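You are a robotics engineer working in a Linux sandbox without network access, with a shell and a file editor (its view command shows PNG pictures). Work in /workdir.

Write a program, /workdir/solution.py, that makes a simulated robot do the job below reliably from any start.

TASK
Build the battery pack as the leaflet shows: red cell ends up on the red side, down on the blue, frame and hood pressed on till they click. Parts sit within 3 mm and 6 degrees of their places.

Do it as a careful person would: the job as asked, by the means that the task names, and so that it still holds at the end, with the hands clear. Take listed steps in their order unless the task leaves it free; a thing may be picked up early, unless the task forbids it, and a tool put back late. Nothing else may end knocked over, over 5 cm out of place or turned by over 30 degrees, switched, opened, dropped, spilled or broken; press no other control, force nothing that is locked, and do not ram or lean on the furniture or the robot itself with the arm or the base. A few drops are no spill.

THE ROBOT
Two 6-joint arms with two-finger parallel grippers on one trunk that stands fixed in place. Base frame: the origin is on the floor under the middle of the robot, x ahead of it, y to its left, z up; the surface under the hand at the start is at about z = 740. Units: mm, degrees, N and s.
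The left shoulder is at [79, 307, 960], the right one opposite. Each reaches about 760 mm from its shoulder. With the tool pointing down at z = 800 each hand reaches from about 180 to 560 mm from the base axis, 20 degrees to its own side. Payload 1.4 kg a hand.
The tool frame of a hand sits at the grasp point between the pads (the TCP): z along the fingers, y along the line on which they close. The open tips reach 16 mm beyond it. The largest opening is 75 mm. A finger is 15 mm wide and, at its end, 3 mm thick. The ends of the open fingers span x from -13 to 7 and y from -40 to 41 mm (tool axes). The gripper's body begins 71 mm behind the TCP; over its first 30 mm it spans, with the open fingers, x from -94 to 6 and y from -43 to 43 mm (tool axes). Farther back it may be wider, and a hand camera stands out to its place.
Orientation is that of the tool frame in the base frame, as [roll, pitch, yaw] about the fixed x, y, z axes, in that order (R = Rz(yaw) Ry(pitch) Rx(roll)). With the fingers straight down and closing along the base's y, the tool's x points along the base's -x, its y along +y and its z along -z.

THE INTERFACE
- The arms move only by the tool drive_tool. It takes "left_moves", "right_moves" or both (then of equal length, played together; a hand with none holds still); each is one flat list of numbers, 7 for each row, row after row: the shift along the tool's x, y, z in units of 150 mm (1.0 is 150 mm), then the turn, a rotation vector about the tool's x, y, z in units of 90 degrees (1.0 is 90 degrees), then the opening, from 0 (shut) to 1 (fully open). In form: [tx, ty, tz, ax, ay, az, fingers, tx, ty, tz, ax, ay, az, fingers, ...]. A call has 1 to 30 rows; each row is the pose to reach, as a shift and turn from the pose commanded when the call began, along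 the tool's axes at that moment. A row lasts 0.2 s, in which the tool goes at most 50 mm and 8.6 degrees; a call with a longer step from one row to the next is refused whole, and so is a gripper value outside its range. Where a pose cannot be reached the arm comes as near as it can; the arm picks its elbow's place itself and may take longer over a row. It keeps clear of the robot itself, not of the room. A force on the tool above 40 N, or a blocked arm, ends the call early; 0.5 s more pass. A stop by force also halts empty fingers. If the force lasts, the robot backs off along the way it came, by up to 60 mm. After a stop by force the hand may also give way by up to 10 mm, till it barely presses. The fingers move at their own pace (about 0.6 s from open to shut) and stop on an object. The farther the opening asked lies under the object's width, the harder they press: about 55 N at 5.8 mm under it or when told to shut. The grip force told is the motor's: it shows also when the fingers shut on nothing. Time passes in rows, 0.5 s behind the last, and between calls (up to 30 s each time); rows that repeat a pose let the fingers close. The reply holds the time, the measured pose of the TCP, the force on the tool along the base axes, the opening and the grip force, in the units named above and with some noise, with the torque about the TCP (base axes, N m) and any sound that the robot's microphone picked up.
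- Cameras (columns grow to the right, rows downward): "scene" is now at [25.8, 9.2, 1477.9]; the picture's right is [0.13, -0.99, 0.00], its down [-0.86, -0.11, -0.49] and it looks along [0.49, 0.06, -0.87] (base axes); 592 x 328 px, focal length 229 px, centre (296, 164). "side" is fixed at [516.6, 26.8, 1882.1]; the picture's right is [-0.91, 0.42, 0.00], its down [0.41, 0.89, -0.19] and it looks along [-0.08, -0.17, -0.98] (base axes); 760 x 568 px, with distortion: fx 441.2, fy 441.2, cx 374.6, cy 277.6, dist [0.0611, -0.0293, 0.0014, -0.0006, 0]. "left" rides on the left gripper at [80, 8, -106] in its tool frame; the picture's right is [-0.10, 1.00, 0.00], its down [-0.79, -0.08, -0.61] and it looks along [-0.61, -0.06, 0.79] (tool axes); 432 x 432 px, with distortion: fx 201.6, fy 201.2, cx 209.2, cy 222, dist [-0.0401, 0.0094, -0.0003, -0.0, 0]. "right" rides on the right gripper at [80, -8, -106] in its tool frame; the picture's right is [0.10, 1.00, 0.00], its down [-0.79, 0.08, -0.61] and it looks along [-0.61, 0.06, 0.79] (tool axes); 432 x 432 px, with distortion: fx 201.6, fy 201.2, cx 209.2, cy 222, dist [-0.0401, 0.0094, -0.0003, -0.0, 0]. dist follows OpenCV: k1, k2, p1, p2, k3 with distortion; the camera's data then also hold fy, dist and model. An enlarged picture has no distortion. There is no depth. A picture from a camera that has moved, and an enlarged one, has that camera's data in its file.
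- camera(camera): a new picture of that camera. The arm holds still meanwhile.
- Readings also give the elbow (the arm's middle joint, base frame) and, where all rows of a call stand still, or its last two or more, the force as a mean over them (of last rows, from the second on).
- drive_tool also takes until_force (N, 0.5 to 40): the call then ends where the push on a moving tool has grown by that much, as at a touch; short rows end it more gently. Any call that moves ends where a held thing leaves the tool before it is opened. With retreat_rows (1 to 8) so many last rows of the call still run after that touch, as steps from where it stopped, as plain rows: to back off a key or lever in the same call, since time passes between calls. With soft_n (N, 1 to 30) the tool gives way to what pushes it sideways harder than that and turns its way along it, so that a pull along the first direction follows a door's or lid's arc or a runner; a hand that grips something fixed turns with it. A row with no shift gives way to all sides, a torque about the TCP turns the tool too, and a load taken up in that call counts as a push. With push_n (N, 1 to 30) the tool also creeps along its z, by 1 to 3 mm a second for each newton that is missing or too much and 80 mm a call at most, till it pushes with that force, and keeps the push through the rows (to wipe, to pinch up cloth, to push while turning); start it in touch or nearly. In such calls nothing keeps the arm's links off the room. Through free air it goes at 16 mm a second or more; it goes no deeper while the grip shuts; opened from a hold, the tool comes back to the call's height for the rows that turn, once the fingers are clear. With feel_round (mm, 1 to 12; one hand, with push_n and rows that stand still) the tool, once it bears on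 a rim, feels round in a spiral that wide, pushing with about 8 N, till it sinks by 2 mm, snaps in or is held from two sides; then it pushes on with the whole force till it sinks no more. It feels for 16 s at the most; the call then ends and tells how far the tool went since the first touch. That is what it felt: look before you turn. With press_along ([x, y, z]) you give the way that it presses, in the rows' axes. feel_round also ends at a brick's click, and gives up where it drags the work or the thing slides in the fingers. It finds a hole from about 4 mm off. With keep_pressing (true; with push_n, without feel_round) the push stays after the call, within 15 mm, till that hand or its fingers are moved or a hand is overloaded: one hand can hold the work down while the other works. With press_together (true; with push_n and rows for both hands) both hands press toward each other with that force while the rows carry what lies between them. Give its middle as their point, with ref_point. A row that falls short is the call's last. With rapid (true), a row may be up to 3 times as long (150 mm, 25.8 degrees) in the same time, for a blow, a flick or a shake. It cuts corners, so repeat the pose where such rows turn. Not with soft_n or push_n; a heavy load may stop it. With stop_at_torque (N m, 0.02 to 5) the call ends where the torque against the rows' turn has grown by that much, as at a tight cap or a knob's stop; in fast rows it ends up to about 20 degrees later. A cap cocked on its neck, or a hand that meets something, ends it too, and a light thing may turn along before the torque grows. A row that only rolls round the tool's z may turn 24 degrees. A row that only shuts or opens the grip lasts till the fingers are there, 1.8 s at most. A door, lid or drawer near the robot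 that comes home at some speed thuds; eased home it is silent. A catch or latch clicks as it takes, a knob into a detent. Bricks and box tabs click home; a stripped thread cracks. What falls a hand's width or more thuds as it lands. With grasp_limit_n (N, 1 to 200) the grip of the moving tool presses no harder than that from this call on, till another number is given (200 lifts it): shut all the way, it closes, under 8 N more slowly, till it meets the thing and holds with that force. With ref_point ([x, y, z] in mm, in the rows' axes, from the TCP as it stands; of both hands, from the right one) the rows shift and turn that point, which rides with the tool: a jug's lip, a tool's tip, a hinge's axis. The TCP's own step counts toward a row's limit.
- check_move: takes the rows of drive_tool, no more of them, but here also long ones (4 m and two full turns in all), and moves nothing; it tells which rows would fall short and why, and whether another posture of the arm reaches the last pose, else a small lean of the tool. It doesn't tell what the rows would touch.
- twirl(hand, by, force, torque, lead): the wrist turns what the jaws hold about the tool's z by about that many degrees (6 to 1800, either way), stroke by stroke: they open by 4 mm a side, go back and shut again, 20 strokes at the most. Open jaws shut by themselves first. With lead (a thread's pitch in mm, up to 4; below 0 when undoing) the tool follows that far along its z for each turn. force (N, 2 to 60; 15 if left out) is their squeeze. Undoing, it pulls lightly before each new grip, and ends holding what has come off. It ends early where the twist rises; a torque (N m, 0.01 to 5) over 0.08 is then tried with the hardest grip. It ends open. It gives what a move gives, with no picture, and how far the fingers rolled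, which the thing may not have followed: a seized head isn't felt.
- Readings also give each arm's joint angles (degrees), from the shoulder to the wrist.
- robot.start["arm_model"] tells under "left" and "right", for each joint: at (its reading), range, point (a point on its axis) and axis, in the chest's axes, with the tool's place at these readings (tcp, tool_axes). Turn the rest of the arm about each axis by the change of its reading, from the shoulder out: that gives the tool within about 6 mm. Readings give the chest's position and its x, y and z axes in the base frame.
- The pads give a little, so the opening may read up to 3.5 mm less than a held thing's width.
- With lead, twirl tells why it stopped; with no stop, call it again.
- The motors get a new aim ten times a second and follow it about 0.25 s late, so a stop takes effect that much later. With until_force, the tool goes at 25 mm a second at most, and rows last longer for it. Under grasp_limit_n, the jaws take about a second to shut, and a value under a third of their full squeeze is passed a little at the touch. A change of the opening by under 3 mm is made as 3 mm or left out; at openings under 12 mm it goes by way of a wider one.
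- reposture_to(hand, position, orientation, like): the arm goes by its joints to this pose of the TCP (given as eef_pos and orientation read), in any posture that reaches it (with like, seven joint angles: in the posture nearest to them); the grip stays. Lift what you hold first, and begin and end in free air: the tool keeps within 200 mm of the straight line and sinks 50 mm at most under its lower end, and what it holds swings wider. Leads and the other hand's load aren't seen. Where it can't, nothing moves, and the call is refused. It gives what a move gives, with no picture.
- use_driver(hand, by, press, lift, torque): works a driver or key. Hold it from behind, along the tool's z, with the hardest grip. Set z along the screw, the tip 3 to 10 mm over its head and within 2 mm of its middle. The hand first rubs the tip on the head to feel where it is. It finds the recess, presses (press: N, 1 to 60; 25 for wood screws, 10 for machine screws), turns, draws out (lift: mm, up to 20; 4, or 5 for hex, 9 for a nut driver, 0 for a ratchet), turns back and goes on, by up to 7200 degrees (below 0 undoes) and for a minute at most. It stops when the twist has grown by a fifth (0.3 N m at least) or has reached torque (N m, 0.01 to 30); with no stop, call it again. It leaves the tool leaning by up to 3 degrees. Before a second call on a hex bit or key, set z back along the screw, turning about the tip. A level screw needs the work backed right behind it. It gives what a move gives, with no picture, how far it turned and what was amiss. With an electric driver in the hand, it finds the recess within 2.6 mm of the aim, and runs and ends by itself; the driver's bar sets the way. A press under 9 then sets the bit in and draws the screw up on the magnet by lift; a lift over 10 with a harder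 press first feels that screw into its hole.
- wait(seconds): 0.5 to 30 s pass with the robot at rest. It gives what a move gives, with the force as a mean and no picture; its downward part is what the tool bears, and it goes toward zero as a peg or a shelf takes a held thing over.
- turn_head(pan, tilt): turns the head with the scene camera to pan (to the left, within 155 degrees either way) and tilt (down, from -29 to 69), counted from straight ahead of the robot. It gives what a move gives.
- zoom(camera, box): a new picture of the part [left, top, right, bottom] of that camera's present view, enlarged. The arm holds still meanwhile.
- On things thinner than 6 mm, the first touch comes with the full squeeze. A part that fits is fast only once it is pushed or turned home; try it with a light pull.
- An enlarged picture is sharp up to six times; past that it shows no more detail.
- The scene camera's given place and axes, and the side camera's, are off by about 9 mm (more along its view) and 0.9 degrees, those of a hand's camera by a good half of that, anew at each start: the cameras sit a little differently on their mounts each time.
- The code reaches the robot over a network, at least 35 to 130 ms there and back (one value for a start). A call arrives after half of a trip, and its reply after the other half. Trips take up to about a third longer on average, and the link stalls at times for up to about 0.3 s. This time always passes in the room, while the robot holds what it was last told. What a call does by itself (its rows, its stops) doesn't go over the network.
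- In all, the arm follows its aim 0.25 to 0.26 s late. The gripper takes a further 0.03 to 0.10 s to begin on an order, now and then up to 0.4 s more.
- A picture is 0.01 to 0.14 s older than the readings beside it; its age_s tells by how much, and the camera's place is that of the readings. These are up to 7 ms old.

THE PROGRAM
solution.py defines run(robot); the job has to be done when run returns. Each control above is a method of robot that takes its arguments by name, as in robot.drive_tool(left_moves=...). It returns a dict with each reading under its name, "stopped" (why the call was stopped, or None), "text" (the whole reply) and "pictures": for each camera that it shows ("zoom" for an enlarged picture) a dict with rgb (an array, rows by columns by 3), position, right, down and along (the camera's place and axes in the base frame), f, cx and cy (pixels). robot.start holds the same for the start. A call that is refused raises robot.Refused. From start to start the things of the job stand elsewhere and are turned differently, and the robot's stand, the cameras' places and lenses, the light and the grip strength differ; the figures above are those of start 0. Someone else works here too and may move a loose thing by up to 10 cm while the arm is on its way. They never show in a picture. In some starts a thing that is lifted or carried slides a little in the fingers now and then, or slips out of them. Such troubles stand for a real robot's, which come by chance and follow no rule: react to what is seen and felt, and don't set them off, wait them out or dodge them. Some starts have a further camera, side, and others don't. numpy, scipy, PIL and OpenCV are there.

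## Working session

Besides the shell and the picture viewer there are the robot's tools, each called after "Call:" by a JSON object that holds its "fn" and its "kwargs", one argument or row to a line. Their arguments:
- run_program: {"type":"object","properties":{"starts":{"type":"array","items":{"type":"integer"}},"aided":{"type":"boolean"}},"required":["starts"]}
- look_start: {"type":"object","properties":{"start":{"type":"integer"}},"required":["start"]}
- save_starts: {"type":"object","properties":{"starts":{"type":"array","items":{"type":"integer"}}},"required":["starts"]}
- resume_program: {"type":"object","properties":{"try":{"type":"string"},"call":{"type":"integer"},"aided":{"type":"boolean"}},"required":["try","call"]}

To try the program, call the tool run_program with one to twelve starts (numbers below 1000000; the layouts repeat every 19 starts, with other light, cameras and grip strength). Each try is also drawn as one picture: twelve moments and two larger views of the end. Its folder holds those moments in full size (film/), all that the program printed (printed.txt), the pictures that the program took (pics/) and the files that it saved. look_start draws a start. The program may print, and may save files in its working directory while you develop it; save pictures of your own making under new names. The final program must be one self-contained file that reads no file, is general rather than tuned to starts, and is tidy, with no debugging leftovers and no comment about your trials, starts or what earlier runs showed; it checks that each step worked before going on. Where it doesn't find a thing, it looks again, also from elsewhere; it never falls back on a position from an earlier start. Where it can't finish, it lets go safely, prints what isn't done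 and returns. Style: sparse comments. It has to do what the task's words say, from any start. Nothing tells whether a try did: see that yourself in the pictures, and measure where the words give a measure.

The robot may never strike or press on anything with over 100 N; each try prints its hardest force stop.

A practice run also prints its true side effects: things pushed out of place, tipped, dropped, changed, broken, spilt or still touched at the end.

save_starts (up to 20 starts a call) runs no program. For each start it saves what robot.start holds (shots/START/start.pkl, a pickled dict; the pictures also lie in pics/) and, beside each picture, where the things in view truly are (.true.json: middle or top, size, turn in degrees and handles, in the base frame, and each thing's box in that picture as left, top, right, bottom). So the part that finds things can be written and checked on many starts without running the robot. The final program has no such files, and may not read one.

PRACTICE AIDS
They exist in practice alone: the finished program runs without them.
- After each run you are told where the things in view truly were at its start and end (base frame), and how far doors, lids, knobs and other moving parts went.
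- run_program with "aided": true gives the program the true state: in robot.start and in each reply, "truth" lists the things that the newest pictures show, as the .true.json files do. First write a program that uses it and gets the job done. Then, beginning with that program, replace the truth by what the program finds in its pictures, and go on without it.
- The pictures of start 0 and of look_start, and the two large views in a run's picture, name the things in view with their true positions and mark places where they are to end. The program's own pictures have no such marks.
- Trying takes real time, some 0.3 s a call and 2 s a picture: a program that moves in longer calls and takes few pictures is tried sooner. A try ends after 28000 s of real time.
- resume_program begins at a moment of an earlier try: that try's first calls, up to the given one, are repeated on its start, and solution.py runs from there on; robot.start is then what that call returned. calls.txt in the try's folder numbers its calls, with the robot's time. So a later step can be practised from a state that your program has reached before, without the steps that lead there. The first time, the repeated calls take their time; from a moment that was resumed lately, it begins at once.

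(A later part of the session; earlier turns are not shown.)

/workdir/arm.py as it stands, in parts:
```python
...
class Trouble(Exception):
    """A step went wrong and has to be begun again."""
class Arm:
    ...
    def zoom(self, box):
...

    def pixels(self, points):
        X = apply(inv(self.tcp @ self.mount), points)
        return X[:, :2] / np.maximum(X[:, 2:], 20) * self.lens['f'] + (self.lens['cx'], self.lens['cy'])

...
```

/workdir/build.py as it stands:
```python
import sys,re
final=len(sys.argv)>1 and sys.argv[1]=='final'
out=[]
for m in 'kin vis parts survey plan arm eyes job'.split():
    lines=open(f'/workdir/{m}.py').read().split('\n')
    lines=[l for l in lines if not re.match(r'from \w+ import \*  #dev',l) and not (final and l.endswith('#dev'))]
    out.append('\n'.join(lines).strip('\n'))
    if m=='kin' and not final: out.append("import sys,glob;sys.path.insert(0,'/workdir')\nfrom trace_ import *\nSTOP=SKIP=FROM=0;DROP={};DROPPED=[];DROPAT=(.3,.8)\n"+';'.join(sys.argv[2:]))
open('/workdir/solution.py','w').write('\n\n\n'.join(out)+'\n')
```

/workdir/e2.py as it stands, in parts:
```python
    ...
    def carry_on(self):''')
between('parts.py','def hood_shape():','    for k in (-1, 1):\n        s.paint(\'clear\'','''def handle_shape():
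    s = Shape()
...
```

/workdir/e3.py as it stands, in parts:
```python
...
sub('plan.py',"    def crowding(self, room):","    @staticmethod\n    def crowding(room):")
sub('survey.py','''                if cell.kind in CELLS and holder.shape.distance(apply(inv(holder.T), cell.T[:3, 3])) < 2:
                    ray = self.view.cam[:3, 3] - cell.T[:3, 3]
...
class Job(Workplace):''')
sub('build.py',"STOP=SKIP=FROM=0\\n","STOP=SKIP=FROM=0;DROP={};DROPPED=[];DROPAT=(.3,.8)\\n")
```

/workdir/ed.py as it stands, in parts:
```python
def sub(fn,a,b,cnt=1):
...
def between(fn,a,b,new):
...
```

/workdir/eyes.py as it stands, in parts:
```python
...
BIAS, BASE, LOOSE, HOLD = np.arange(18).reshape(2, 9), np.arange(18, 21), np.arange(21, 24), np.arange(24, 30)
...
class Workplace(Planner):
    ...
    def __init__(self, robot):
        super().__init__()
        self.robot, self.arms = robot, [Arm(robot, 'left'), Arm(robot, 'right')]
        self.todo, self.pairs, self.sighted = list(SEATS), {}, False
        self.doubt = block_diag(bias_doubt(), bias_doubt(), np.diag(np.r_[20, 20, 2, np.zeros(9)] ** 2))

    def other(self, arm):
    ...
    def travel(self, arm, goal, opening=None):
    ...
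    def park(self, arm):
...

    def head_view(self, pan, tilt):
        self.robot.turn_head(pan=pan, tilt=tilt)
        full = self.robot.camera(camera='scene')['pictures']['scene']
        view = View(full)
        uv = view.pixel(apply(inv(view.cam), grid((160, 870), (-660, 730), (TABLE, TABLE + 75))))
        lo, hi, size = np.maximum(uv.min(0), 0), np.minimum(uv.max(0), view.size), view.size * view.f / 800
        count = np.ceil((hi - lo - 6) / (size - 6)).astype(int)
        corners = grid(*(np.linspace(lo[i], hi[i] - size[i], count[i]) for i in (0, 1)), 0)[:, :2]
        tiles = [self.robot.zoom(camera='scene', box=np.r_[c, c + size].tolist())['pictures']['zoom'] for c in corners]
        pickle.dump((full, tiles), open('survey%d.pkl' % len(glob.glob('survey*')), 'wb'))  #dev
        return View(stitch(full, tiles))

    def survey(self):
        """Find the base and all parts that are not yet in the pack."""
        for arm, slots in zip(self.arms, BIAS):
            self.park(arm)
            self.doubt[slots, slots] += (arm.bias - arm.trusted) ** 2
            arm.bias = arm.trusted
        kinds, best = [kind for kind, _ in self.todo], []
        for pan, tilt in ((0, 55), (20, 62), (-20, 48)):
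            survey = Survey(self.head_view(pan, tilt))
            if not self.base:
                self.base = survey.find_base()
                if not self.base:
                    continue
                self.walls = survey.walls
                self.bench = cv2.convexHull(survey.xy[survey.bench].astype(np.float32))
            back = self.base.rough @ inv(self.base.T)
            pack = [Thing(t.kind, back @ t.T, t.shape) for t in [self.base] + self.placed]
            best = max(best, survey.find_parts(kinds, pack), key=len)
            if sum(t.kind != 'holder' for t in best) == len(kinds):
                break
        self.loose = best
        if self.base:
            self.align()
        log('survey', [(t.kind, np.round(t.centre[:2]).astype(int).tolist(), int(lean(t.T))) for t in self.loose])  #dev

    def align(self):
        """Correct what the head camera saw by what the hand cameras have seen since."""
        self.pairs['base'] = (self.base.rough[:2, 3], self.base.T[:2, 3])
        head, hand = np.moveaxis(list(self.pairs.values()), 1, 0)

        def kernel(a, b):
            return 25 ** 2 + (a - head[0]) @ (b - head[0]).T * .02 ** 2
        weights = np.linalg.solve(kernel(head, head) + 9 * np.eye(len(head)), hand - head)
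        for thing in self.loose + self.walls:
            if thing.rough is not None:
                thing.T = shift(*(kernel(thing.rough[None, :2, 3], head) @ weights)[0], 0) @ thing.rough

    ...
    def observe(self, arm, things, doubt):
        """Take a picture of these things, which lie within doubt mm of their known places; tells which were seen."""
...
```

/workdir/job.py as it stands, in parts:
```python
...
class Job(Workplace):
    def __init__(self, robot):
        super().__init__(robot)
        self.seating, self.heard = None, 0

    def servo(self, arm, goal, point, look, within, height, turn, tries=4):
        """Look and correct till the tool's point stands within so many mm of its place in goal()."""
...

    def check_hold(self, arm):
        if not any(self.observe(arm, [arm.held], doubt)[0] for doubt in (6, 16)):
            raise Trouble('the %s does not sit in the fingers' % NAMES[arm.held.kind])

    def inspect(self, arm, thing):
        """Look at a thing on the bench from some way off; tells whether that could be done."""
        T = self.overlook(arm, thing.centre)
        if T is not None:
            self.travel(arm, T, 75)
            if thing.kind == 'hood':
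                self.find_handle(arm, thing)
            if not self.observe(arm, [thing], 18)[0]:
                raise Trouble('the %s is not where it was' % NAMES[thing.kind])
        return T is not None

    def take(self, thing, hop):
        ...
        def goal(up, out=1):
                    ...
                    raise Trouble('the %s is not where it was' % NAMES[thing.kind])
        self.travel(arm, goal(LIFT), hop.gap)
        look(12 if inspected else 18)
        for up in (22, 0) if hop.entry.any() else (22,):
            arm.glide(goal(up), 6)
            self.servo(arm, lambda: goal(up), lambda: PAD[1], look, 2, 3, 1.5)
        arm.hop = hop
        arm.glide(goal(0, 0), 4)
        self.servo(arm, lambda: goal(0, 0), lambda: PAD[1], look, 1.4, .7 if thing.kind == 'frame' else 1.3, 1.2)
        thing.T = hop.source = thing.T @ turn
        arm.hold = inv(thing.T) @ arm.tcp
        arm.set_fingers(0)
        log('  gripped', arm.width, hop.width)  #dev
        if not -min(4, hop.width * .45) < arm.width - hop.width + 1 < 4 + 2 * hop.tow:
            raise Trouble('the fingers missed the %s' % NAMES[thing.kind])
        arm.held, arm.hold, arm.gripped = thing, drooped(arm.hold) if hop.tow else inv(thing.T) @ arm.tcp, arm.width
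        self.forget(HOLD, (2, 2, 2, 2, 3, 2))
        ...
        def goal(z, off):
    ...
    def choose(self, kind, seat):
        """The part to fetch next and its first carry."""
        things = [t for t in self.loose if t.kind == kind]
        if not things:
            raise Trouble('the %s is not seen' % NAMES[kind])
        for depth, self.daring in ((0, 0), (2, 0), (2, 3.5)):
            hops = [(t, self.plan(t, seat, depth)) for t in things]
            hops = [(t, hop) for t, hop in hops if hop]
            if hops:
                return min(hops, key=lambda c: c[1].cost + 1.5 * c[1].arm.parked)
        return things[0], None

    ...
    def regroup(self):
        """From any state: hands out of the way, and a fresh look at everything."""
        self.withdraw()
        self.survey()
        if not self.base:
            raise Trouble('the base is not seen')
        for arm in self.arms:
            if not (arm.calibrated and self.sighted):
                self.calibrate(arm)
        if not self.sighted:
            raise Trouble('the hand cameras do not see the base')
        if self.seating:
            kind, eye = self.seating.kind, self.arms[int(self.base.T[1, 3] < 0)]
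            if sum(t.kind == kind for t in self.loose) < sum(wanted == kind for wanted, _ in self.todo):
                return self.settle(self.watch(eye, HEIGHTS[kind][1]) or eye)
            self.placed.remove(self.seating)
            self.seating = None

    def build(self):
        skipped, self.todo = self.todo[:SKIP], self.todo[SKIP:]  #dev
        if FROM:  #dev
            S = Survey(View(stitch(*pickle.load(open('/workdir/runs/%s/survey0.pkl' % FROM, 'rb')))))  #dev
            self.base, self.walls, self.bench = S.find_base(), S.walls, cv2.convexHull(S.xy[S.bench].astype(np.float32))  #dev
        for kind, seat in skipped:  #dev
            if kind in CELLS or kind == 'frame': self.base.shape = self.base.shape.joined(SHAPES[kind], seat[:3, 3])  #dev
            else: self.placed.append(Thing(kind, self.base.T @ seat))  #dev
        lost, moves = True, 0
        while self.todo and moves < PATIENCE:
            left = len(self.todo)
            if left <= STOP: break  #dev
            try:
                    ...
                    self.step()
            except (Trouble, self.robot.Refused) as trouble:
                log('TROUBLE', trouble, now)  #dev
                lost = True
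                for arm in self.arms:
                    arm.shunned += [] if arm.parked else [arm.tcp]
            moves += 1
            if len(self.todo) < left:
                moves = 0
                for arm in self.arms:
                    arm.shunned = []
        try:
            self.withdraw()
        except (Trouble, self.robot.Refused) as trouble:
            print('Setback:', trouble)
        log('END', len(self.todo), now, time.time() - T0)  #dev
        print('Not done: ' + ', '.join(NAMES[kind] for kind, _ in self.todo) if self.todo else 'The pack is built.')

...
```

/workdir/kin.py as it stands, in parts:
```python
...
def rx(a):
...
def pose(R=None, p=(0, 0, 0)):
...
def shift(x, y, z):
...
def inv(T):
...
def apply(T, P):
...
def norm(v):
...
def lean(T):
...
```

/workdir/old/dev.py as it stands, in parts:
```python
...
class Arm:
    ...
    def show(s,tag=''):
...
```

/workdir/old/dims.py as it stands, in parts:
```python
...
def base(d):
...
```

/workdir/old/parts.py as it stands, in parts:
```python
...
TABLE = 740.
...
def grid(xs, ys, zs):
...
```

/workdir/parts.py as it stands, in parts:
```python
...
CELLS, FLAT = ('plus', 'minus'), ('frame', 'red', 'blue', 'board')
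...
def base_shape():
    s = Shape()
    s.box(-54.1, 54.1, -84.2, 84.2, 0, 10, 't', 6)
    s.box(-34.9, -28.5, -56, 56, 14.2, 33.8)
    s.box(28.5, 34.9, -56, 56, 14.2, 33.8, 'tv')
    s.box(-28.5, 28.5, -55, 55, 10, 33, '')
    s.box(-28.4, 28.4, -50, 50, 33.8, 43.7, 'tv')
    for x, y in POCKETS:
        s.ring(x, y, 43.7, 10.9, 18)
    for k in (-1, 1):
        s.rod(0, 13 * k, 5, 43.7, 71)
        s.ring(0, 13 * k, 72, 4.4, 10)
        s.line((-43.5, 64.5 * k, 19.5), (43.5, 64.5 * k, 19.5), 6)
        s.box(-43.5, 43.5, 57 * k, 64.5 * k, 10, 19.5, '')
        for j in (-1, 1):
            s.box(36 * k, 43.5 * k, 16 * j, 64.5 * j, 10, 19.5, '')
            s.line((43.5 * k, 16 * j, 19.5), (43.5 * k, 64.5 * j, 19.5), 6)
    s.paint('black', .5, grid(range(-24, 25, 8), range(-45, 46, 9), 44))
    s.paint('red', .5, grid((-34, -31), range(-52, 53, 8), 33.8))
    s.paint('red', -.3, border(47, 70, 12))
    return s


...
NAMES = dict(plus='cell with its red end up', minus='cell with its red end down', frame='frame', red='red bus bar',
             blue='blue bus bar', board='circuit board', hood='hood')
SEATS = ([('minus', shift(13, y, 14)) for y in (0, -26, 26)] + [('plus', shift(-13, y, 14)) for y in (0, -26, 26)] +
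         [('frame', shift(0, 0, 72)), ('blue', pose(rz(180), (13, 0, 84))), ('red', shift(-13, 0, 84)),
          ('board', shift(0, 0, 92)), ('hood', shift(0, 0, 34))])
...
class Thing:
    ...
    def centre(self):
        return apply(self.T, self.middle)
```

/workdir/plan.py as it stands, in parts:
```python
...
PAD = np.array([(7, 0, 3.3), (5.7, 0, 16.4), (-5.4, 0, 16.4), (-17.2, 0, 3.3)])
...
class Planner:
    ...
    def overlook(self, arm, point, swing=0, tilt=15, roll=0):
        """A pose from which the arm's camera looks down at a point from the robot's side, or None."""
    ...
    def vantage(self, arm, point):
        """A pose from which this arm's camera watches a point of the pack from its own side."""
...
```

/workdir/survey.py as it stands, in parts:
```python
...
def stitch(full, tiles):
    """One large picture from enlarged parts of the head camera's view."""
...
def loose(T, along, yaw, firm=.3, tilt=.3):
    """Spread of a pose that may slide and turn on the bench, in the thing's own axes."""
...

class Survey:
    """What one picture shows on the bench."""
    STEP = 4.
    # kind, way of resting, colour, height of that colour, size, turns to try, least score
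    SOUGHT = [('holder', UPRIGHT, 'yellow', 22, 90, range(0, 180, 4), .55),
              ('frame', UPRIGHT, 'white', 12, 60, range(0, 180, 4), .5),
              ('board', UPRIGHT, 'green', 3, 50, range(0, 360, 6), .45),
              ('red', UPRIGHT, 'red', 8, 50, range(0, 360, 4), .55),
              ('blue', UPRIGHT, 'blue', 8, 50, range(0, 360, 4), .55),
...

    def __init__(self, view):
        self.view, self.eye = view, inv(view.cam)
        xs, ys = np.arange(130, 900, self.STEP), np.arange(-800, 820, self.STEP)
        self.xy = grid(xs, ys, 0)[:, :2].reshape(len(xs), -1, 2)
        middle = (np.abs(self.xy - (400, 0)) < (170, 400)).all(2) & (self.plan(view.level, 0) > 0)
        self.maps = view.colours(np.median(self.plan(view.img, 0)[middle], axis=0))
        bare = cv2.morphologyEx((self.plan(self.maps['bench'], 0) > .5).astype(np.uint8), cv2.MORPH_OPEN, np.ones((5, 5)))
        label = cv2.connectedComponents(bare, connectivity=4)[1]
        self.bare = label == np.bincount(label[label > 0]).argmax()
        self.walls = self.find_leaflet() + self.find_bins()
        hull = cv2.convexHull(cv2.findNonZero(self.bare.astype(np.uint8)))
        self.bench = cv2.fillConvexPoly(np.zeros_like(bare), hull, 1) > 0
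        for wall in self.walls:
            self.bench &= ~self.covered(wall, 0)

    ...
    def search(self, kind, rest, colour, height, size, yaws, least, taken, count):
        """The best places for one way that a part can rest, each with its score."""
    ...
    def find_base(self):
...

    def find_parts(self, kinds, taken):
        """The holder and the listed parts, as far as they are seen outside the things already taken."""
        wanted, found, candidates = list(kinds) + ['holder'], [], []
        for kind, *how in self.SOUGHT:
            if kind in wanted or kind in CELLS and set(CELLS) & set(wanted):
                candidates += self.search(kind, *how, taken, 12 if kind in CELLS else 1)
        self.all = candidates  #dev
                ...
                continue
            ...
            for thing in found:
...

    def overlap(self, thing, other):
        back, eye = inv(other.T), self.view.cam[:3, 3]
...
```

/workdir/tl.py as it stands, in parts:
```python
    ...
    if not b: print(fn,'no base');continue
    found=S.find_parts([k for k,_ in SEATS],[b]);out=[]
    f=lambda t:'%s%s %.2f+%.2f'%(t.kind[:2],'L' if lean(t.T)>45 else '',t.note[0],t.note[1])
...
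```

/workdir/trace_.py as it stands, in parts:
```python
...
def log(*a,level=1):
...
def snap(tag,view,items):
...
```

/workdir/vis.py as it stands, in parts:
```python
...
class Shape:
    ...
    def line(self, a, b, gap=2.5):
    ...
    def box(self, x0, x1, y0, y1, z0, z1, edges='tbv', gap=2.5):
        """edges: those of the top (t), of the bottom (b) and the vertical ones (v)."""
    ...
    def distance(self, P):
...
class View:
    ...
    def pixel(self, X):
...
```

View /tmp/a.png

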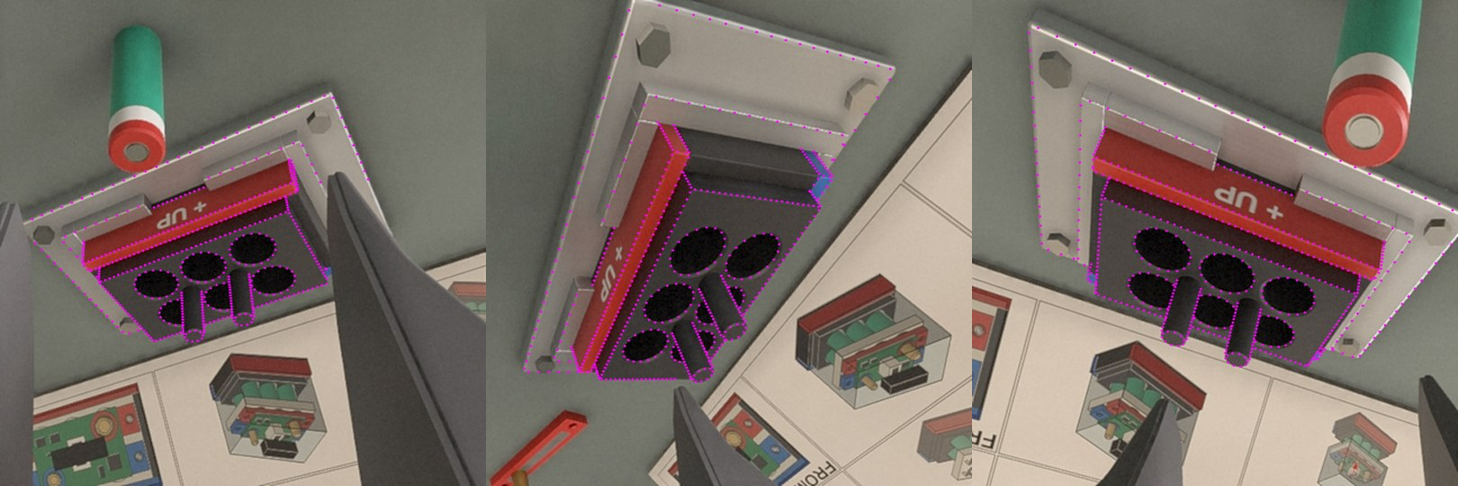

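```bash
cd /workdir && python3 - <<'E'
from ed import *
sub('parts.py',"""            s.line((43.5 * k, 16 * j, 19.5)""","""            s.box(39 * k, 49 * k, 69 * j, 79 * j, 10, 14, '')
            s.line((43.5 * k, 16 * j, 19.5)""")
sub('parts.py',"""        return apply(self.T, self.middle)
""","""        return apply(self.T, self.middle)

    def is_like(self, other):
        return self.kind == other.kind and norm(self.centre - other.centre) < 15 and self.T[:3, 2] @ other.T[:3, 2] > .9

    def reversed(self):
        \"\"\"The same cell, taken for one of the other row.\"\"\"
        return Thing(CELLS[self.kind == CELLS[0]], self.T @ pose(rx(180), (0, 0, 70)))
""")
between('survey.py',"    def find_parts(","    def overlap(",'''    def find_parts(self, kinds, taken, refuted=()):
        """The holder and the listed parts, as far as they are seen outside the things already taken."""
        wanted, found, candidates = [family(kind) for kind in kinds], [], []
        for kind, *how in self.SOUGHT:
            if family(kind) in wanted:
                candidates += self.search(kind, *how, taken, 12 if kind in CELLS else 1)
        candidates = [(score - .15 * sum(thing.is_like(t) for t in refuted), thing) for score, thing in candidates]
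        self.all = candidates  #dev
        for score, thing in sorted(candidates, key=lambda c: -c[0]):
            rivals = [t for t in found if 'holder' not in (t.kind, thing.kind)]
            if score > (1.2 if thing.kind in CELLS else 1.1) and family(thing.kind) in wanted:
                if not any(self.overlap(thing, rival) for rival in rivals):
                    wanted.remove(family(thing.kind))
                    found.append(thing)
        for holder in (t for t in found + taken if t.kind == 'holder'):
            for thing in found:
                ray = self.view.cam[:3, 3] - thing.centre
                T = shift(*ray * (4 if thing.kind in CELLS and lean(thing.T) < 45 else 22) / ray[2]) @ thing.T
                if thing is not holder and holder.shape.distance(apply(inv(holder.T) @ T, thing.middle) * (1, 1, 0)) <= 0:
                    thing.T = thing.rough = T
        return found

''')
sub('survey.py','''class Survey:''','''def family(kind):
    return 'cell' if kind in CELLS else kind


class Survey:''')
sub('survey.py','''        bare = cv2.morphologyEx((self.plan''','''        self.bench = bench
        if bench is None:
            self.find_bench()

    def find_bench(self):
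        bare = cv2.morphologyEx((self.plan''')
sub('survey.py',"def __init__(self, view):\n        self.view, self.eye","def __init__(self, view, bench=None):\n        self.view, self.eye")
sub('survey.py',"self.bare = label == np.bincount(label[label > 0]).argmax()","largest = label == np.bincount(label[label > 0]).argmax()")
sub('survey.py',"self.bare.astype","largest.astype")
between('eyes.py',"    def head_view(","    def align(",'''    def head_view(self, pan, tilt):
        self.robot.turn_head(pan=pan, tilt=tilt)
        full = self.robot.camera(camera='scene')['pictures']['scene']
        view = View(full)
        uv = view.pixel(apply(inv(view.cam), grid((160, 870), (-660, 730), (TABLE, TABLE + 75))))
        lo, hi, size = np.maximum(uv.min(0), 0), np.minimum(uv.max(0), view.size), view.size * view.f / 800
        count = np.ceil((hi - lo - 6) / (size - 6)).astype(int)
        corners = grid(*(np.linspace(lo[i], hi[i] - size[i], count[i]) for i in (0, 1)), 0)[:, :2]
        tiles = [self.robot.zoom(camera='scene', box=np.r_[c, c + size].tolist())['pictures']['zoom'] for c in corners]
        pickle.dump((full, tiles), open('survey%d.pkl' % len(glob.glob('survey*')), 'wb'))  #dev
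        log('  truth', len(glob.glob('survey*')) - 1, truths(self.robot.camera(camera='scene')))  #dev
        return View(stitch(full, tiles))

    def survey(self):
        """Find the base and all parts that are not yet in the pack."""
        for arm, slots in zip(self.arms, BIAS):
            self.park(arm)
            self.doubt[slots, slots] += (arm.bias - arm.trusted) ** 2
            arm.bias = arm.trusted
        kinds, best = [kind for kind, _ in self.todo] + ['holder'], []
        for pan, tilt in ((0, 55), (20, 62), (-20, 48)):
            survey = Survey(self.head_view(pan, tilt))
            if not self.base:
                self.base = survey.find_base()
                if not self.base:
                    continue
                self.walls, self.bench_map = survey.walls, survey.bench
                self.bench = cv2.convexHull(survey.xy[survey.bench].astype(np.float32))
            back = self.base.rough @ inv(self.base.T)
            pack = [Thing(t.kind, back @ t.T, t.shape) for t in [self.base] + self.placed]
            best = max(best, survey.find_parts(kinds, pack, self.refuted), key=len)
            if len(best) >= len(kinds) - bool(self.seating):
                break
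        self.loose = best
        self.share_cells()
        if self.base:
            self.align()
        log('survey', [(t.kind, np.round(t.centre).astype(int).tolist(), int(lean(t.T))) for t in self.loose])  #dev

    def share_cells(self):
        """The cells are all alike: one that lies, or stands the wrong way up, goes to the row that lacks one."""
        lacking, spare = [kind for kind, _ in self.todo if kind in CELLS], []
        for cell in [t for t in self.loose if t.kind in CELLS]:
            if cell.kind in lacking and lean(cell.T) < 45:
                lacking.remove(cell.kind)
            else:
                spare.append(cell)
        for cell, kind in zip(spare, lacking):
            if cell.kind != kind:
                self.loose[self.loose.index(cell)] = cell.reversed()

    def search_by_hand(self, kind):
        """Look over the bench with the hand cameras for a part that the head camera does not show."""
        self.refuted = []
        for arm in self.arms:
            for T in (self.vantage(arm, self.base.centre), self.overlook(arm, np.array([480, 260 * arm.side, TABLE]))):
                if T is None or any(t.kind == kind for t in self.loose):
                    continue
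                self.travel(arm, T, 75)
                survey = Survey(arm.wide_view(), self.bench_map)
                for thing in survey.find_parts([kind], [self.base] + self.placed + self.loose):
                    thing.rough = None
                    self.loose.append(thing)
                    log('  found by hand', thing.kind, thing.centre, lean(thing.T))  #dev
                self.share_cells()

''')
sub('eyes.py',"self.todo, self.pairs, self.sighted = list(SEATS), {}, False","self.todo, self.seating, self.refuted = list(SEATS), None, []\n        self.pairs, self.sighted, self.bench_map = {}, False, None")
sub('job.py',"self.seating, self.heard = None, 0","self.heard = 0")
sub('job.py',"self.base, self.walls, self.bench = S.find_base()","self.bench_map = S.bench; self.base, self.walls, self.bench = S.find_base()")
sub('arm.py','''    def pixels(self, points):''','''    def wide_view(self):
        size = min(self.lens['rgb'].shape[:2]) - 12
        boxes = [(6, 6, size + 6, size + 6)] + [(x, y, x + 150, y + 150) for x, y, _ in grid(*[np.linspace(6, size - 144, 3)] * 2, 0)]
        full, *tiles = [self.robot.zoom(camera=self.name, box=[float(v) for v in box])['pictures']['zoom'] for box in boxes]
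        view = View(stitch(full, tiles))
        view.cam = self.tcp @ self.mount
        pickle.dump(view.rgb, open('wide%d.pkl' % len(glob.glob('wide*')), 'wb')); snap('wide', view, [])  #dev
        return view

    def pixels(self, points):''')
sub('job.py','''    def check_hold(self, arm):
        if not any(self.observe(arm, [arm.held], doubt)[0] for doubt in (6, 16)):
            raise Trouble('the %s does not sit in the fingers' % NAMES[arm.held.kind])
''','''    def check_hold(self, arm):
        if not any(self.observe(arm, [arm.held], doubt)[0] for doubt in (6, 16)) and arm.hop.final:
            raise Trouble('the %s does not sit in the fingers' % NAMES[arm.held.kind])

    def gone(self, thing):
        if thing.rough is not None:
            self.refuted.append(Thing(thing.kind, thing.rough))
            self.refuted += [self.refuted[-1].reversed()] if thing.kind in CELLS else []
        return Trouble('the %s is not where it was' % NAMES[thing.kind])
''')
sub('job.py',"raise Trouble('the %s is not where it was' % NAMES[thing.kind])","raise self.gone(thing)",2)
sub('job.py',"self.servo(arm, lambda: goal(0, 0), lambda: PAD[1], look, 1.4,","self.servo(arm, lambda: goal(0, 0), lambda: PAD[1], lambda: self.observe(arm, [thing], 3),\n                   1.4,")
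sub('job.py','''        things = [t for t in self.loose if t.kind == kind]
        if not things:''','''        if not any(t.kind == kind for t in self.loose):
            self.search_by_hand(kind)
        things = [t for t in self.loose if t.kind == kind]
        if not things:''')
sub('job.py',"if sum(t.kind == kind for t in self.loose) < sum(wanted == kind for wanted, _ in self.todo):","if sum(family(t.kind) == family(kind) for t in self.loose) < sum(family(k) == family(kind) for k, _ in self.todo):")
sub('job.py','''                moves = 0
''','''                moves, self.refuted = 0, []
''')
sub('build.py',"DROPAT=(.3,.8)","DROPAT=(.3,.8);PLAN={}")
sub('build.py',"+';'.join(sys.argv[2:]))","+';'.join(sys.argv[2:])+\"\\nglobals().update(PLAN.get(int(os.getcwd().split('start')[-1]),{}) if 'start' in os.getcwd() else {})\")")
sub('trace_.py',"KNOWN=","""def truths(r):
    t=r.get('truth',[]);t=t.get('things',t) if isinstance(t,dict) else t
    return [(x['name'].split()[-2][:4],[round(c) for c in x['centre']],round(x.get('tilt',0)),round(x['yaw'])) for x in t if x['name']!='thing']
KNOWN=""")
sub('ts.py',"S.find_parts([k for k,_ in SEATS],[b])","S.find_parts([k for k,_ in SEATS]+['holder'],[b])")
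sub('tl.py',"[k for k,_ in SEATS]","[k for k,_ in SEATS]+['holder']")
E
grep -n "\.bare\|find_parts" *.py | grep -v "^solution\|^e[0-9]"; python3 ts.py runs/006_* | cut -c1-200
```

```text
d.py:5:    S=Survey(View(stitch(f,tiles)));b=S.find_base();found=S.find_parts([k for k,_ in SEATS],[b])
eyes.py:96:            best = max(best, survey.find_parts(kinds, pack, self.refuted), key=len)
eyes.py:126:                for thing in survey.find_parts([kind], [self.base] + self.placed + self.loose):
survey.py:154:    def find_parts(self, kinds, taken, refuted=()):
tl.py:6:    found=S.find_parts([k for k,_ in SEATS]+['holder'],[b]);out=[]
ts.py:5:    S=Survey(View(stitch(f,tiles)));b=S.find_base();found=[b]+S.find_parts([k for k,_ in SEATS]+['holder'],[b]);tr=truth(s);out=[]
19 13 10s [-8.  1.] mi:2(6,9) mi:2(6,9) mi:2(6,8) | rej [('mi', 0, 1.5), ('mi', 0, 1.5)]
20 13 9s [-1. -2.] mi:2(6,9) mi:1(6,9) mi:2(6,9) | rej [('mi', 0, 1.5), ('mi', 0, 1.5)]
21 13 8s [5. 7.] mi:6(6,9) mi:5(6,10) mi:7(6,9) ho:7(5,7) | rej [('mi', 0, 1.5)]
22 13 8s [10. -5.] mi:3(6,10) mi:2(6,10) mi:1(6,10) | rej [('mi', 0, 1.6), ('mi', 0, 1.6), ('mi', 0, 1.6)]
23 13 8s [-2.  7.] mi:3(6,10) mi:4(6,10) mi:5(6,10) | rej [('mi', 0, 1.6), ('mi', 0, 1.6)]
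24 13 9s [ 2. 17.] mi:7(6,10) mi:5(6,10) mi:6(6,10) | rej [('mi', 0, 1.4)]
25 13 8s [11.  7.] mi:1(6,10) mi:1(6,9) mi:1(6,9) | rej [('mi', 0, 1.5)]
26 13 9s [ 8. 10.] mi:6(6,10) mi:9(6,10) mi:5(6,10) | rej [('mi', 0, 1.6)]
27 13 10s [-12. -15.] bl!!:18(7,10) mi:7(6,10) mi:6(6,10) mi:9(6,10) | rej []
28 13 10s [  6. -12.] mi:5(6,10) mi:4(6,10) mi:5(6,10) | rej [('mi', 0, 1.6)]
29 13 11s [29.  2.] mi:11(6,10) mi:7(6,9) mi:10(7,8) | rej [('mi', 0, 1.5), ('mi', 0, 1.5)]
30 13 9s [ 8. -2.] mi:8(6,9) mi:5(6,9) mi:6(7,8) | rej [('mi', 0, 1.5)]
```

```bash
cd /workdir && python3 build.py dev "C=dict(STOP=5,DROP=dict(minus=2,plus=2));P=dict(STOP=5,DROP=dict(minus=1,plus=2),DROPAT=(.88,1));O=dict(DROP=dict(frame=1,blue=1,red=1,board=1,hood=1))" "PLAN={45:C,46:C,47:C,50:P,51:P,52:O,53:O,54:O}" && python3 -c "
import solution" && echo ok; rm -f log.txt
```

```text
ok
```

Call:
{"fn": "run_program", "kwargs": {
  "starts": [45,46,47,50,51,52,53,54],
  "aided": true
}}

```text
start 45: the program ran to its end; ended at 736 s after 400 calls; force stops 0; side effects: none; picture: runs/034_start45/film.png
truly, at the start (base frame, mm): green pack cell middle [486.0, 36.0, 775.0], turned 20.0 degrees; green pack cell middle [431.0, 24.0, 775.0], turned 10.0 degrees; green pack cell middle [564.0, 316.0, 775.0], turned 80.0 degrees; green pack cell middle [623.0, 168.0, 779.0], turned -58.0 degrees; green pack cell middle [554.0, 183.0, 779.0], turned -58.0 degrees; green pack cell middle [570.0, 252.0, 779.0], turned -58.0 degrees; red bus bar middle [519.0, -330.0, 754.0], turned 56.0 degrees; blue bus bar middle [433.0, -454.0, 754.0], turned 179.0 degrees; green circuit board middle [471.0, -101.0, 749.0], turned -126.0 degrees; white spacer frame middle [572.0,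 -203.0, 749.0], turned -5.0 degrees; clear pack hood middle [777.0, -327.0, 773.0], turned 22.0 degrees; thing middle [571.0, 565.0, 778.0], turned -90.0 degrees; thing middle [569.0, -645.0, 779.0], turned -90.0 degrees
truly, at the end (base frame, mm): green pack cell middle [616.0, -14.0, 789.0], turned -19.0 degrees; green pack cell middle [617.0, -40.0, 789.0], turned -26.0 degrees; green pack cell middle [616.0, -66.0, 789.0], turned 50.0 degrees; green pack cell middle [642.0, -39.0, 789.0], turned -84.0 degrees; green pack cell middle [643.0, -13.0, 789.0], turned 18.0 degrees; green pack cell middle [643.0, -66.0, 789.0], turned -79.0 degrees; red bus bar middle [519.0, -330.0, 754.0], turned 56.0 degrees; blue bus bar middle [433.0, -454.0, 754.0], turned 179.0 degrees; green circuit board middle [468.0, -104.0, 749.0], turned -125.0 degrees; white spacer frame middle [572.0, -203.0, 749.0], turned -5.0 degrees; clear pack hood middle [777.0, -327.0, 773.0], turned 22.0 degrees
Not done: frame, blue bus bar, red bus bar, circuit board, hood

start 46: the program ran to its end; ended at 770 s after 416 calls; force stops 0; side effects: none; picture: runs/034_start46/film.png
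truly, at the start (base frame, mm): green pack cell middle [706.0, 105.0, 775.0], turned 11.0 degrees; green pack cell middle [619.0, 76.0, 775.0], turned -162.0 degrees; green pack cell middle [495.0, 59.0, 775.0], turned -165.0 degrees; green pack cell middle [572.0, 216.0, 779.0], turned -68.0 degrees; green pack cell middle [507.0, 243.0, 779.0], turned -68.0 degrees; green pack cell middle [535.0, 308.0, 779.0], turned -68.0 degrees; red bus bar middle [561.0, -386.0, 754.0], turned 90.0 degrees; blue bus bar middle [473.0, -495.0, 754.0], turned -119.0 degrees; green circuit board middle [429.0, -223.0, 749.0], turned 83.0 degrees; white spacer frame middle [511.0, -97.0, 749.0], turned -17.0 degrees; clear pack hood middle [675.0, -334.0, 773.0], turned -152.0 degrees; yellow cell holder middle [530.0, 253.0, 751.0], turned -68.0 degrees; thing middle [621.0, 565.0, 778.0], turned -90.0 degrees; pack base middle [680.0, -40.0, 781.0], turned -90.0 degrees
truly, at the end (base frame, mm): green pack cell middle [667.0, -66.0, 789.0], turned -11.0 degrees; green pack cell middle [667.0, -14.0, 789.0], turned -20.0 degrees; green pack cell middle [667.0, -40.0, 789.0], turned 178.0 degrees; green pack cell middle [693.0, -14.0, 789.0], turned 9.0 degrees; green pack cell middle [693.0, -40.0, 789.0], turned -86.0 degrees; green pack cell middle [693.0, -66.0, 789.0], turned -98.0 degrees; red bus bar middle [561.0, -386.0, 754.0], turned 90.0 degrees; blue bus bar middle [473.0, -495.0, 754.0], turned -119.0 degrees; green circuit board middle [429.0, -223.0, 749.0], turned 83.0 degrees; white spacer frame middle [511.0, -97.0, 749.0], turned -17.0 degrees; clear pack hood middle [675.0, -334.0, 773.0], turned -152.0 degrees
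Not done: frame, blue bus bar, red bus bar, circuit board, hood

start 47: the program ran to its end; ended at 1224 s after 769 calls; force stops 0; side effects: none; picture: runs/034_start47/film.png
truly, at the start (base frame, mm): green pack cell middle [554.0, 284.0, 775.0], turned 102.0 degrees; green pack cell middle [416.0, 232.0, 775.0], turned -115.0 degrees; green pack cell middle [469.0, 256.0, 775.0], turned 156.0 degrees; green pack cell middle [493.0, 349.0, 779.0], turned -92.0 degrees; green pack cell middle [445.0, 400.0, 779.0], turned -92.0 degrees; green pack cell middle [496.0, 449.0, 779.0], turned -92.0 degrees; red bus bar middle [321.0, -124.0, 754.0], turned -107.0 degrees; blue bus bar middle [497.0, -40.0, 754.0], turned -93.0 degrees; green circuit board middle [485.0, 139.0, 749.0], turned -84.0 degrees; white spacer frame middle [354.0, 146.0, 749.0], turned 36.0 degrees; clear pack hood middle [728.0, -62.0, 773.0], turned -97.0 degrees; yellow cell holder middle [470.0, 400.0, 751.0], turned -92.0 degrees; pack base middle [630.0, 160.0, 781.0], turned -90.0 degrees
truly, at the end (base frame, mm): green pack cell middle [642.0, 186.0, 789.0], turned -32.0 degrees; green pack cell middle [617.0, 186.0, 789.0], turned 22.0 degrees; green pack cell middle [617.0, 160.0, 789.0], turned 149.0 degrees; green pack cell middle [643.0, 160.0, 789.0], turned -109.0 degrees; green pack cell middle [617.0, 134.0, 789.0], turned -6.0 degrees; green pack cell middle [642.0, 134.0, 789.0], turned 171.0 degrees; red bus bar middle [321.0, -124.0, 754.0], turned -107.0 degrees; blue bus bar middle [497.0, -40.0, 754.0], turned -93.0 degrees; green circuit board middle [485.0, 139.0, 749.0], turned -84.0 degrees; white spacer frame middle [354.0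, 146.0, 749.0], turned 36.0 degrees; clear pack hood middle [728.0, -62.0, 773.0], turned -97.0 degrees
Not done: frame, blue bus bar, red bus bar, circuit board, hood

start 50: the program ran to its end; ended at 844 s after 480 calls; force stops 0; side effects: none; picture: runs/034_start50/film.png
truly, at the start (base frame, mm): green pack cell middle [563.0, 60.0, 775.0], turned 19.0 degrees; green pack cell middle [483.0, -40.0, 775.0], turned 91.0 degrees; green pack cell middle [500.0, 65.0, 775.0], turned 178.0 degrees; green pack cell middle [484.0, 221.0, 779.0], turned -105.0 degrees; green pack cell middle [449.0, 282.0, 779.0], turned -105.0 degrees; green pack cell middle [510.0, 317.0, 779.0], turned -105.0 degrees; red bus bar middle [419.0, -493.0, 754.0], turned 51.0 degrees; blue bus bar middle [369.0, -95.0, 754.0], turned -14.0 degrees; green circuit board middle [398.0, -294.0, 749.0], turned 60.0 degrees; white spacer frame middle [552.0, -215.0, 749.0], turned 150.0 degrees; clear pack hood middle [642.0, -390.0, 773.0], turned 73.0 degrees; yellow cell holder middle [473.0, 275.0, 751.0], turned -105.0 degrees; thing middle [521.0, 565.0, 778.0], turned -90.0 degrees; pack base middle [580.0, -40.0, 781.0], turned -90.0 degrees; thing middle [627.0, 565.0, 778.0], turned -90.0 degrees
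truly, at the end (base frame, mm): green pack cell middle [566.0, -66.0, 789.0], turned 87.0 degrees; green pack cell middle [567.0, -14.0, 789.0], turned -152.0 degrees; green pack cell middle [567.0, -40.0, 789.0], turned 157.0 degrees; green pack cell middle [593.0, -66.0, 789.0], turned -145.0 degrees; green pack cell middle [593.0, -14.0, 789.0], turned -134.0 degrees; green pack cell middle [593.0, -40.0, 789.0], turned -139.0 degrees; red bus bar middle [419.0, -493.0, 754.0], turned 51.0 degrees; blue bus bar middle [369.0, -95.0, 754.0], turned -14.0 degrees; green circuit board middle [398.0, -294.0, 749.0], turned 60.0 degrees; white spacer frame middle [552.0, -215.0, 749.0], turned 150.0 degrees; clear pack hood middle [642.0, -390.0, 773.0], turned 73.0 degrees
Not done: frame, blue bus bar, red bus bar, circuit board, hood

start 51: the program ran to its end; ended at 921 s after 545 calls; force stops 0; side effects: none; picture: runs/034_start51/film.png
truly, at the start (base frame, mm): green pack cell middle [629.0, 63.0, 775.0], turned -51.0 degrees; green pack cell middle [489.0, 49.0, 775.0], turned -92.0 degrees; green pack cell middle [595.0, 12.0, 775.0], turned 7.0 degrees; green pack cell middle [521.0, 113.0, 779.0], turned -83.0 degrees; green pack cell middle [466.0, 156.0, 779.0], turned -83.0 degrees; green pack cell middle [510.0, 212.0, 779.0], turned -83.0 degrees; red bus bar middle [507.0, -421.0, 754.0], turned 54.0 degrees; blue bus bar middle [647.0, -311.0, 754.0], turned -69.0 degrees; green circuit board middle [482.0, -96.0, 749.0], turned -117.0 degrees; white spacer frame middle [333.0, -116.0, 749.0], turned 115.0 degrees; clear pack hood middle [331.0, -307.0, 773.0], turned 85.0 degrees; thing middle [571.0, 465.0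, 778.0], turned -90.0 degrees; yellow cell holder middle [490.0, 159.0, 751.0], turned -83.0 degrees; pack base middle [630.0, -140.0, 781.0], turned -90.0 degrees; thing middle [571.0, 675.0, 778.0], turned -90.0 degrees; thing middle [677.0, 465.0, 778.0], turned -90.0 degrees
truly, at the end (base frame, mm): green pack cell middle [617.0, -139.0, 789.0], turned -79.0 degrees; green pack cell middle [617.0, -114.0, 789.0], turned -77.0 degrees; green pack cell middle [616.0, -166.0, 789.0], turned -45.0 degrees; green pack cell middle [643.0, -140.0, 789.0], turned -115.0 degrees; green pack cell middle [643.0, -114.0, 789.0], turned -140.0 degrees; green pack cell middle [643.0, -166.0, 789.0], turned -117.0 degrees; red bus bar middle [507.0, -421.0, 754.0], turned 54.0 degrees; blue bus bar middle [647.0, -311.0, 754.0], turned -69.0 degrees; green circuit board middle [482.0, -96.0, 749.0], turned -117.0 degrees; white spacer frame middle [333.0, -116.0, 749.0], turned 115.0 degrees; clear pack hood middle [331.0, -307.0, 773.0], turned 85.0 degrees
Not done: frame, blue bus bar, red bus bar, circuit board, hood

start 52: the program ran to its end; ended at 1808 s after 1506 calls; force stops 0; side effects: none; picture: runs/034_start52/film.png
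truly, at the start (base frame, mm): green pack cell middle [528.0, 654.0, 775.0], turned -154.0 degrees; green pack cell middle [516.0, 372.0, 775.0], turned 18.0 degrees; green pack cell middle [406.0, 261.0, 775.0], turned -151.0 degrees; green pack cell middle [428.0, 398.0, 779.0], turned -87.0 degrees; green pack cell middle [376.0, 446.0, 779.0], turned -87.0 degrees; green pack cell middle [423.0, 498.0, 779.0], turned -87.0 degrees; red bus bar middle [458.0, -92.0, 754.0], turned 68.0 degrees; blue bus bar middle [402.0, 161.0, 754.0], turned 95.0 degrees; green circuit board middle [499.0, 69.0, 749.0], turned -23.0 degrees; white spacer frame middle [538.0, -87.0, 749.0], turned -97.0 degrees; clear pack hood middle [739.0, -105.0, 773.0], turned -34.0 degrees; yellow cell holder middle [401.0, 447.0, 751.0], turned -87.0 degrees; thing middle [569.0, -345.0, 779.0], turned -90.0 degrees; pack base middle [630.0, 260.0, 781.0], turned -90.0 degrees; thing middle [677.0, -345.0, 779.0], turned -90.0 degrees
truly, at the end (base frame, mm): green pack cell middle [617.0, 286.0, 789.0], turned 168.0 degrees; green pack cell middle [617.0, 260.0, 789.0], turned 10.0 degrees; green pack cell middle [617.0, 234.0, 789.0], turned -143.0 degrees; green pack cell middle [643.0, 234.0, 789.0], turned -107.0 degrees; green pack cell middle [643.0, 286.0, 789.0], turned -117.0 degrees; green pack cell middle [643.0, 260.0, 789.0], turned -117.0 degrees; red bus bar middle [327.0, -121.0, 750.0], turned 106.0 degrees; blue bus bar middle [642.0, 260.0, 838.0], turned -90.0 degrees; green circuit board middle [499.0, 69.0, 749.0], turned -23.0 degrees; white spacer frame middle [630.0, 260.0, 822.0], turned -90.0 degrees; clear pack hood middle [739.0, -105.0, 773.0],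 turned -34.0 degrees
Not done: red bus bar, circuit board, hood

start 53: the program ran to its end; ended at 2553 s after 1873 calls; force stops 0; side effects: none; picture: runs/034_start53/film.png
truly, at the start (base frame, mm): green pack cell middle [671.0, 223.0, 775.0], turned -95.0 degrees; green pack cell middle [615.0, 351.0, 775.0], turned -135.0 degrees; green pack cell middle [359.0, 362.0, 775.0], turned 93.0 degrees; green pack cell middle [526.0, 289.0, 779.0], turned -98.0 degrees; green pack cell middle [483.0, 345.0, 779.0], turned -98.0 degrees; green pack cell middle [540.0, 388.0, 779.0], turned -98.0 degrees; red bus bar middle [414.0, -347.0, 754.0], turned -61.0 degrees; blue bus bar middle [394.0, -82.0, 754.0], turned -5.0 degrees; green circuit board middle [489.0, 135.0, 749.0], turned -141.0 degrees; white spacer frame middle [535.0, -107.0, 749.0], turned -142.0 degrees; clear pack hood middle [553.0, -250.0, 773.0], turned -48.0 degrees; thing middle [569.0, -545.0, 779.0], turned -90.0 degrees; yellow cell holder middle [508.0, 342.0, 751.0], turned -98.0 degrees; thing middle [571.0, 665.0, 778.0], turned -90.0 degrees
truly, at the end (base frame, mm): green pack cell middle [617.0, 34.0, 789.0], turned -116.0 degrees; green pack cell middle [617.0, 61.0, 789.0], turned -167.0 degrees; green pack cell middle [617.0, 86.0, 789.0], turned 34.0 degrees; green pack cell middle [643.0, 34.0, 789.0], turned -138.0 degrees; green pack cell middle [643.0, 86.0, 789.0], turned -139.0 degrees; green pack cell middle [642.0, 60.0, 789.0], turned -146.0 degrees; red bus bar middle [616.0, 60.0, 838.0], turned -90.0 degrees; blue bus bar middle [642.0, 60.0, 838.0], turned -90.0 degrees; green circuit board middle [629.0, 60.0, 842.0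], turned -91.0 degrees; white spacer frame middle [630.0, 60.0, 822.0], turned -90.0 degrees; clear pack hood middle [630.0, 60.0, 824.0], turned 89.0 degrees
The pack is built.

start 54: the program ran to its end; ended at 1818 s after 1380 calls; force stops 0; side effects: none; picture: runs/034_start54/film.png
truly, at the start (base frame, mm): green pack cell middle [399.0, 304.0, 775.0], turned -75.0 degrees; green pack cell middle [427.0, 19.0, 775.0], turned 3.0 degrees; green pack cell middle [450.0, -63.0, 775.0], turned -168.0 degrees; green pack cell middle [618.0, 187.0, 779.0], turned -67.0 degrees; green pack cell middle [552.0, 213.0, 779.0], turned -67.0 degrees; green pack cell middle [578.0, 279.0, 779.0], turned -67.0 degrees; red bus bar middle [437.0, -468.0, 754.0], turned 68.0 degrees; blue bus bar middle [398.0, -294.0, 754.0], turned 86.0 degrees; green circuit board middle [314.0, -45.0, 749.0], turned 83.0 degrees; white spacer frame middle [534.0, -278.0, 749.0], turned -86.0 degrees; clear pack hood middle [663.0, -275.0, 773.0], turned 9.0 degrees; thing middle [521.0, 565.0, 778.0], turned -90.0 degrees; pack base middle [580.0, -40.0, 781.0], turned -90.0 degrees; thing middle [627.0, 565.0, 778.0], turned -90.0 degrees; yellow cell holder middle [575.0, 223.0, 751.0], turned -67.0 degrees; thing middle [521.0, 775.0, 778.0], turned -90.0 degrees
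truly, at the end (base frame, mm): green pack cell middle [567.0, -40.0, 789.0], turned -103.0 degrees; green pack cell middle [567.0, -65.0, 789.0], turned -16.0 degrees; green pack cell middle [567.0, -13.0, 789.0], turned -167.0 degrees; green pack cell middle [593.0, -66.0, 789.0], turned -102.0 degrees; green pack cell middle [593.0, -40.0, 789.0], turned -79.0 degrees; green pack cell middle [593.0, -13.0, 789.0], turned -107.0 degrees; red bus bar middle [426.0, -307.0, 750.0], turned 111.0 degrees; blue bus bar middle [592.0, -40.0, 838.0], turned -90.0 degrees; green circuit board middle [314.0, -45.0, 749.0], turned 83.0 degrees; white spacer frame middle [580.0, -40.0, 822.0], turned -90.0 degrees; clear pack hood middle [669.0, -275.0, 773.0], turned 9.0 degrees
Not done: red bus bar, circuit board, hood
```

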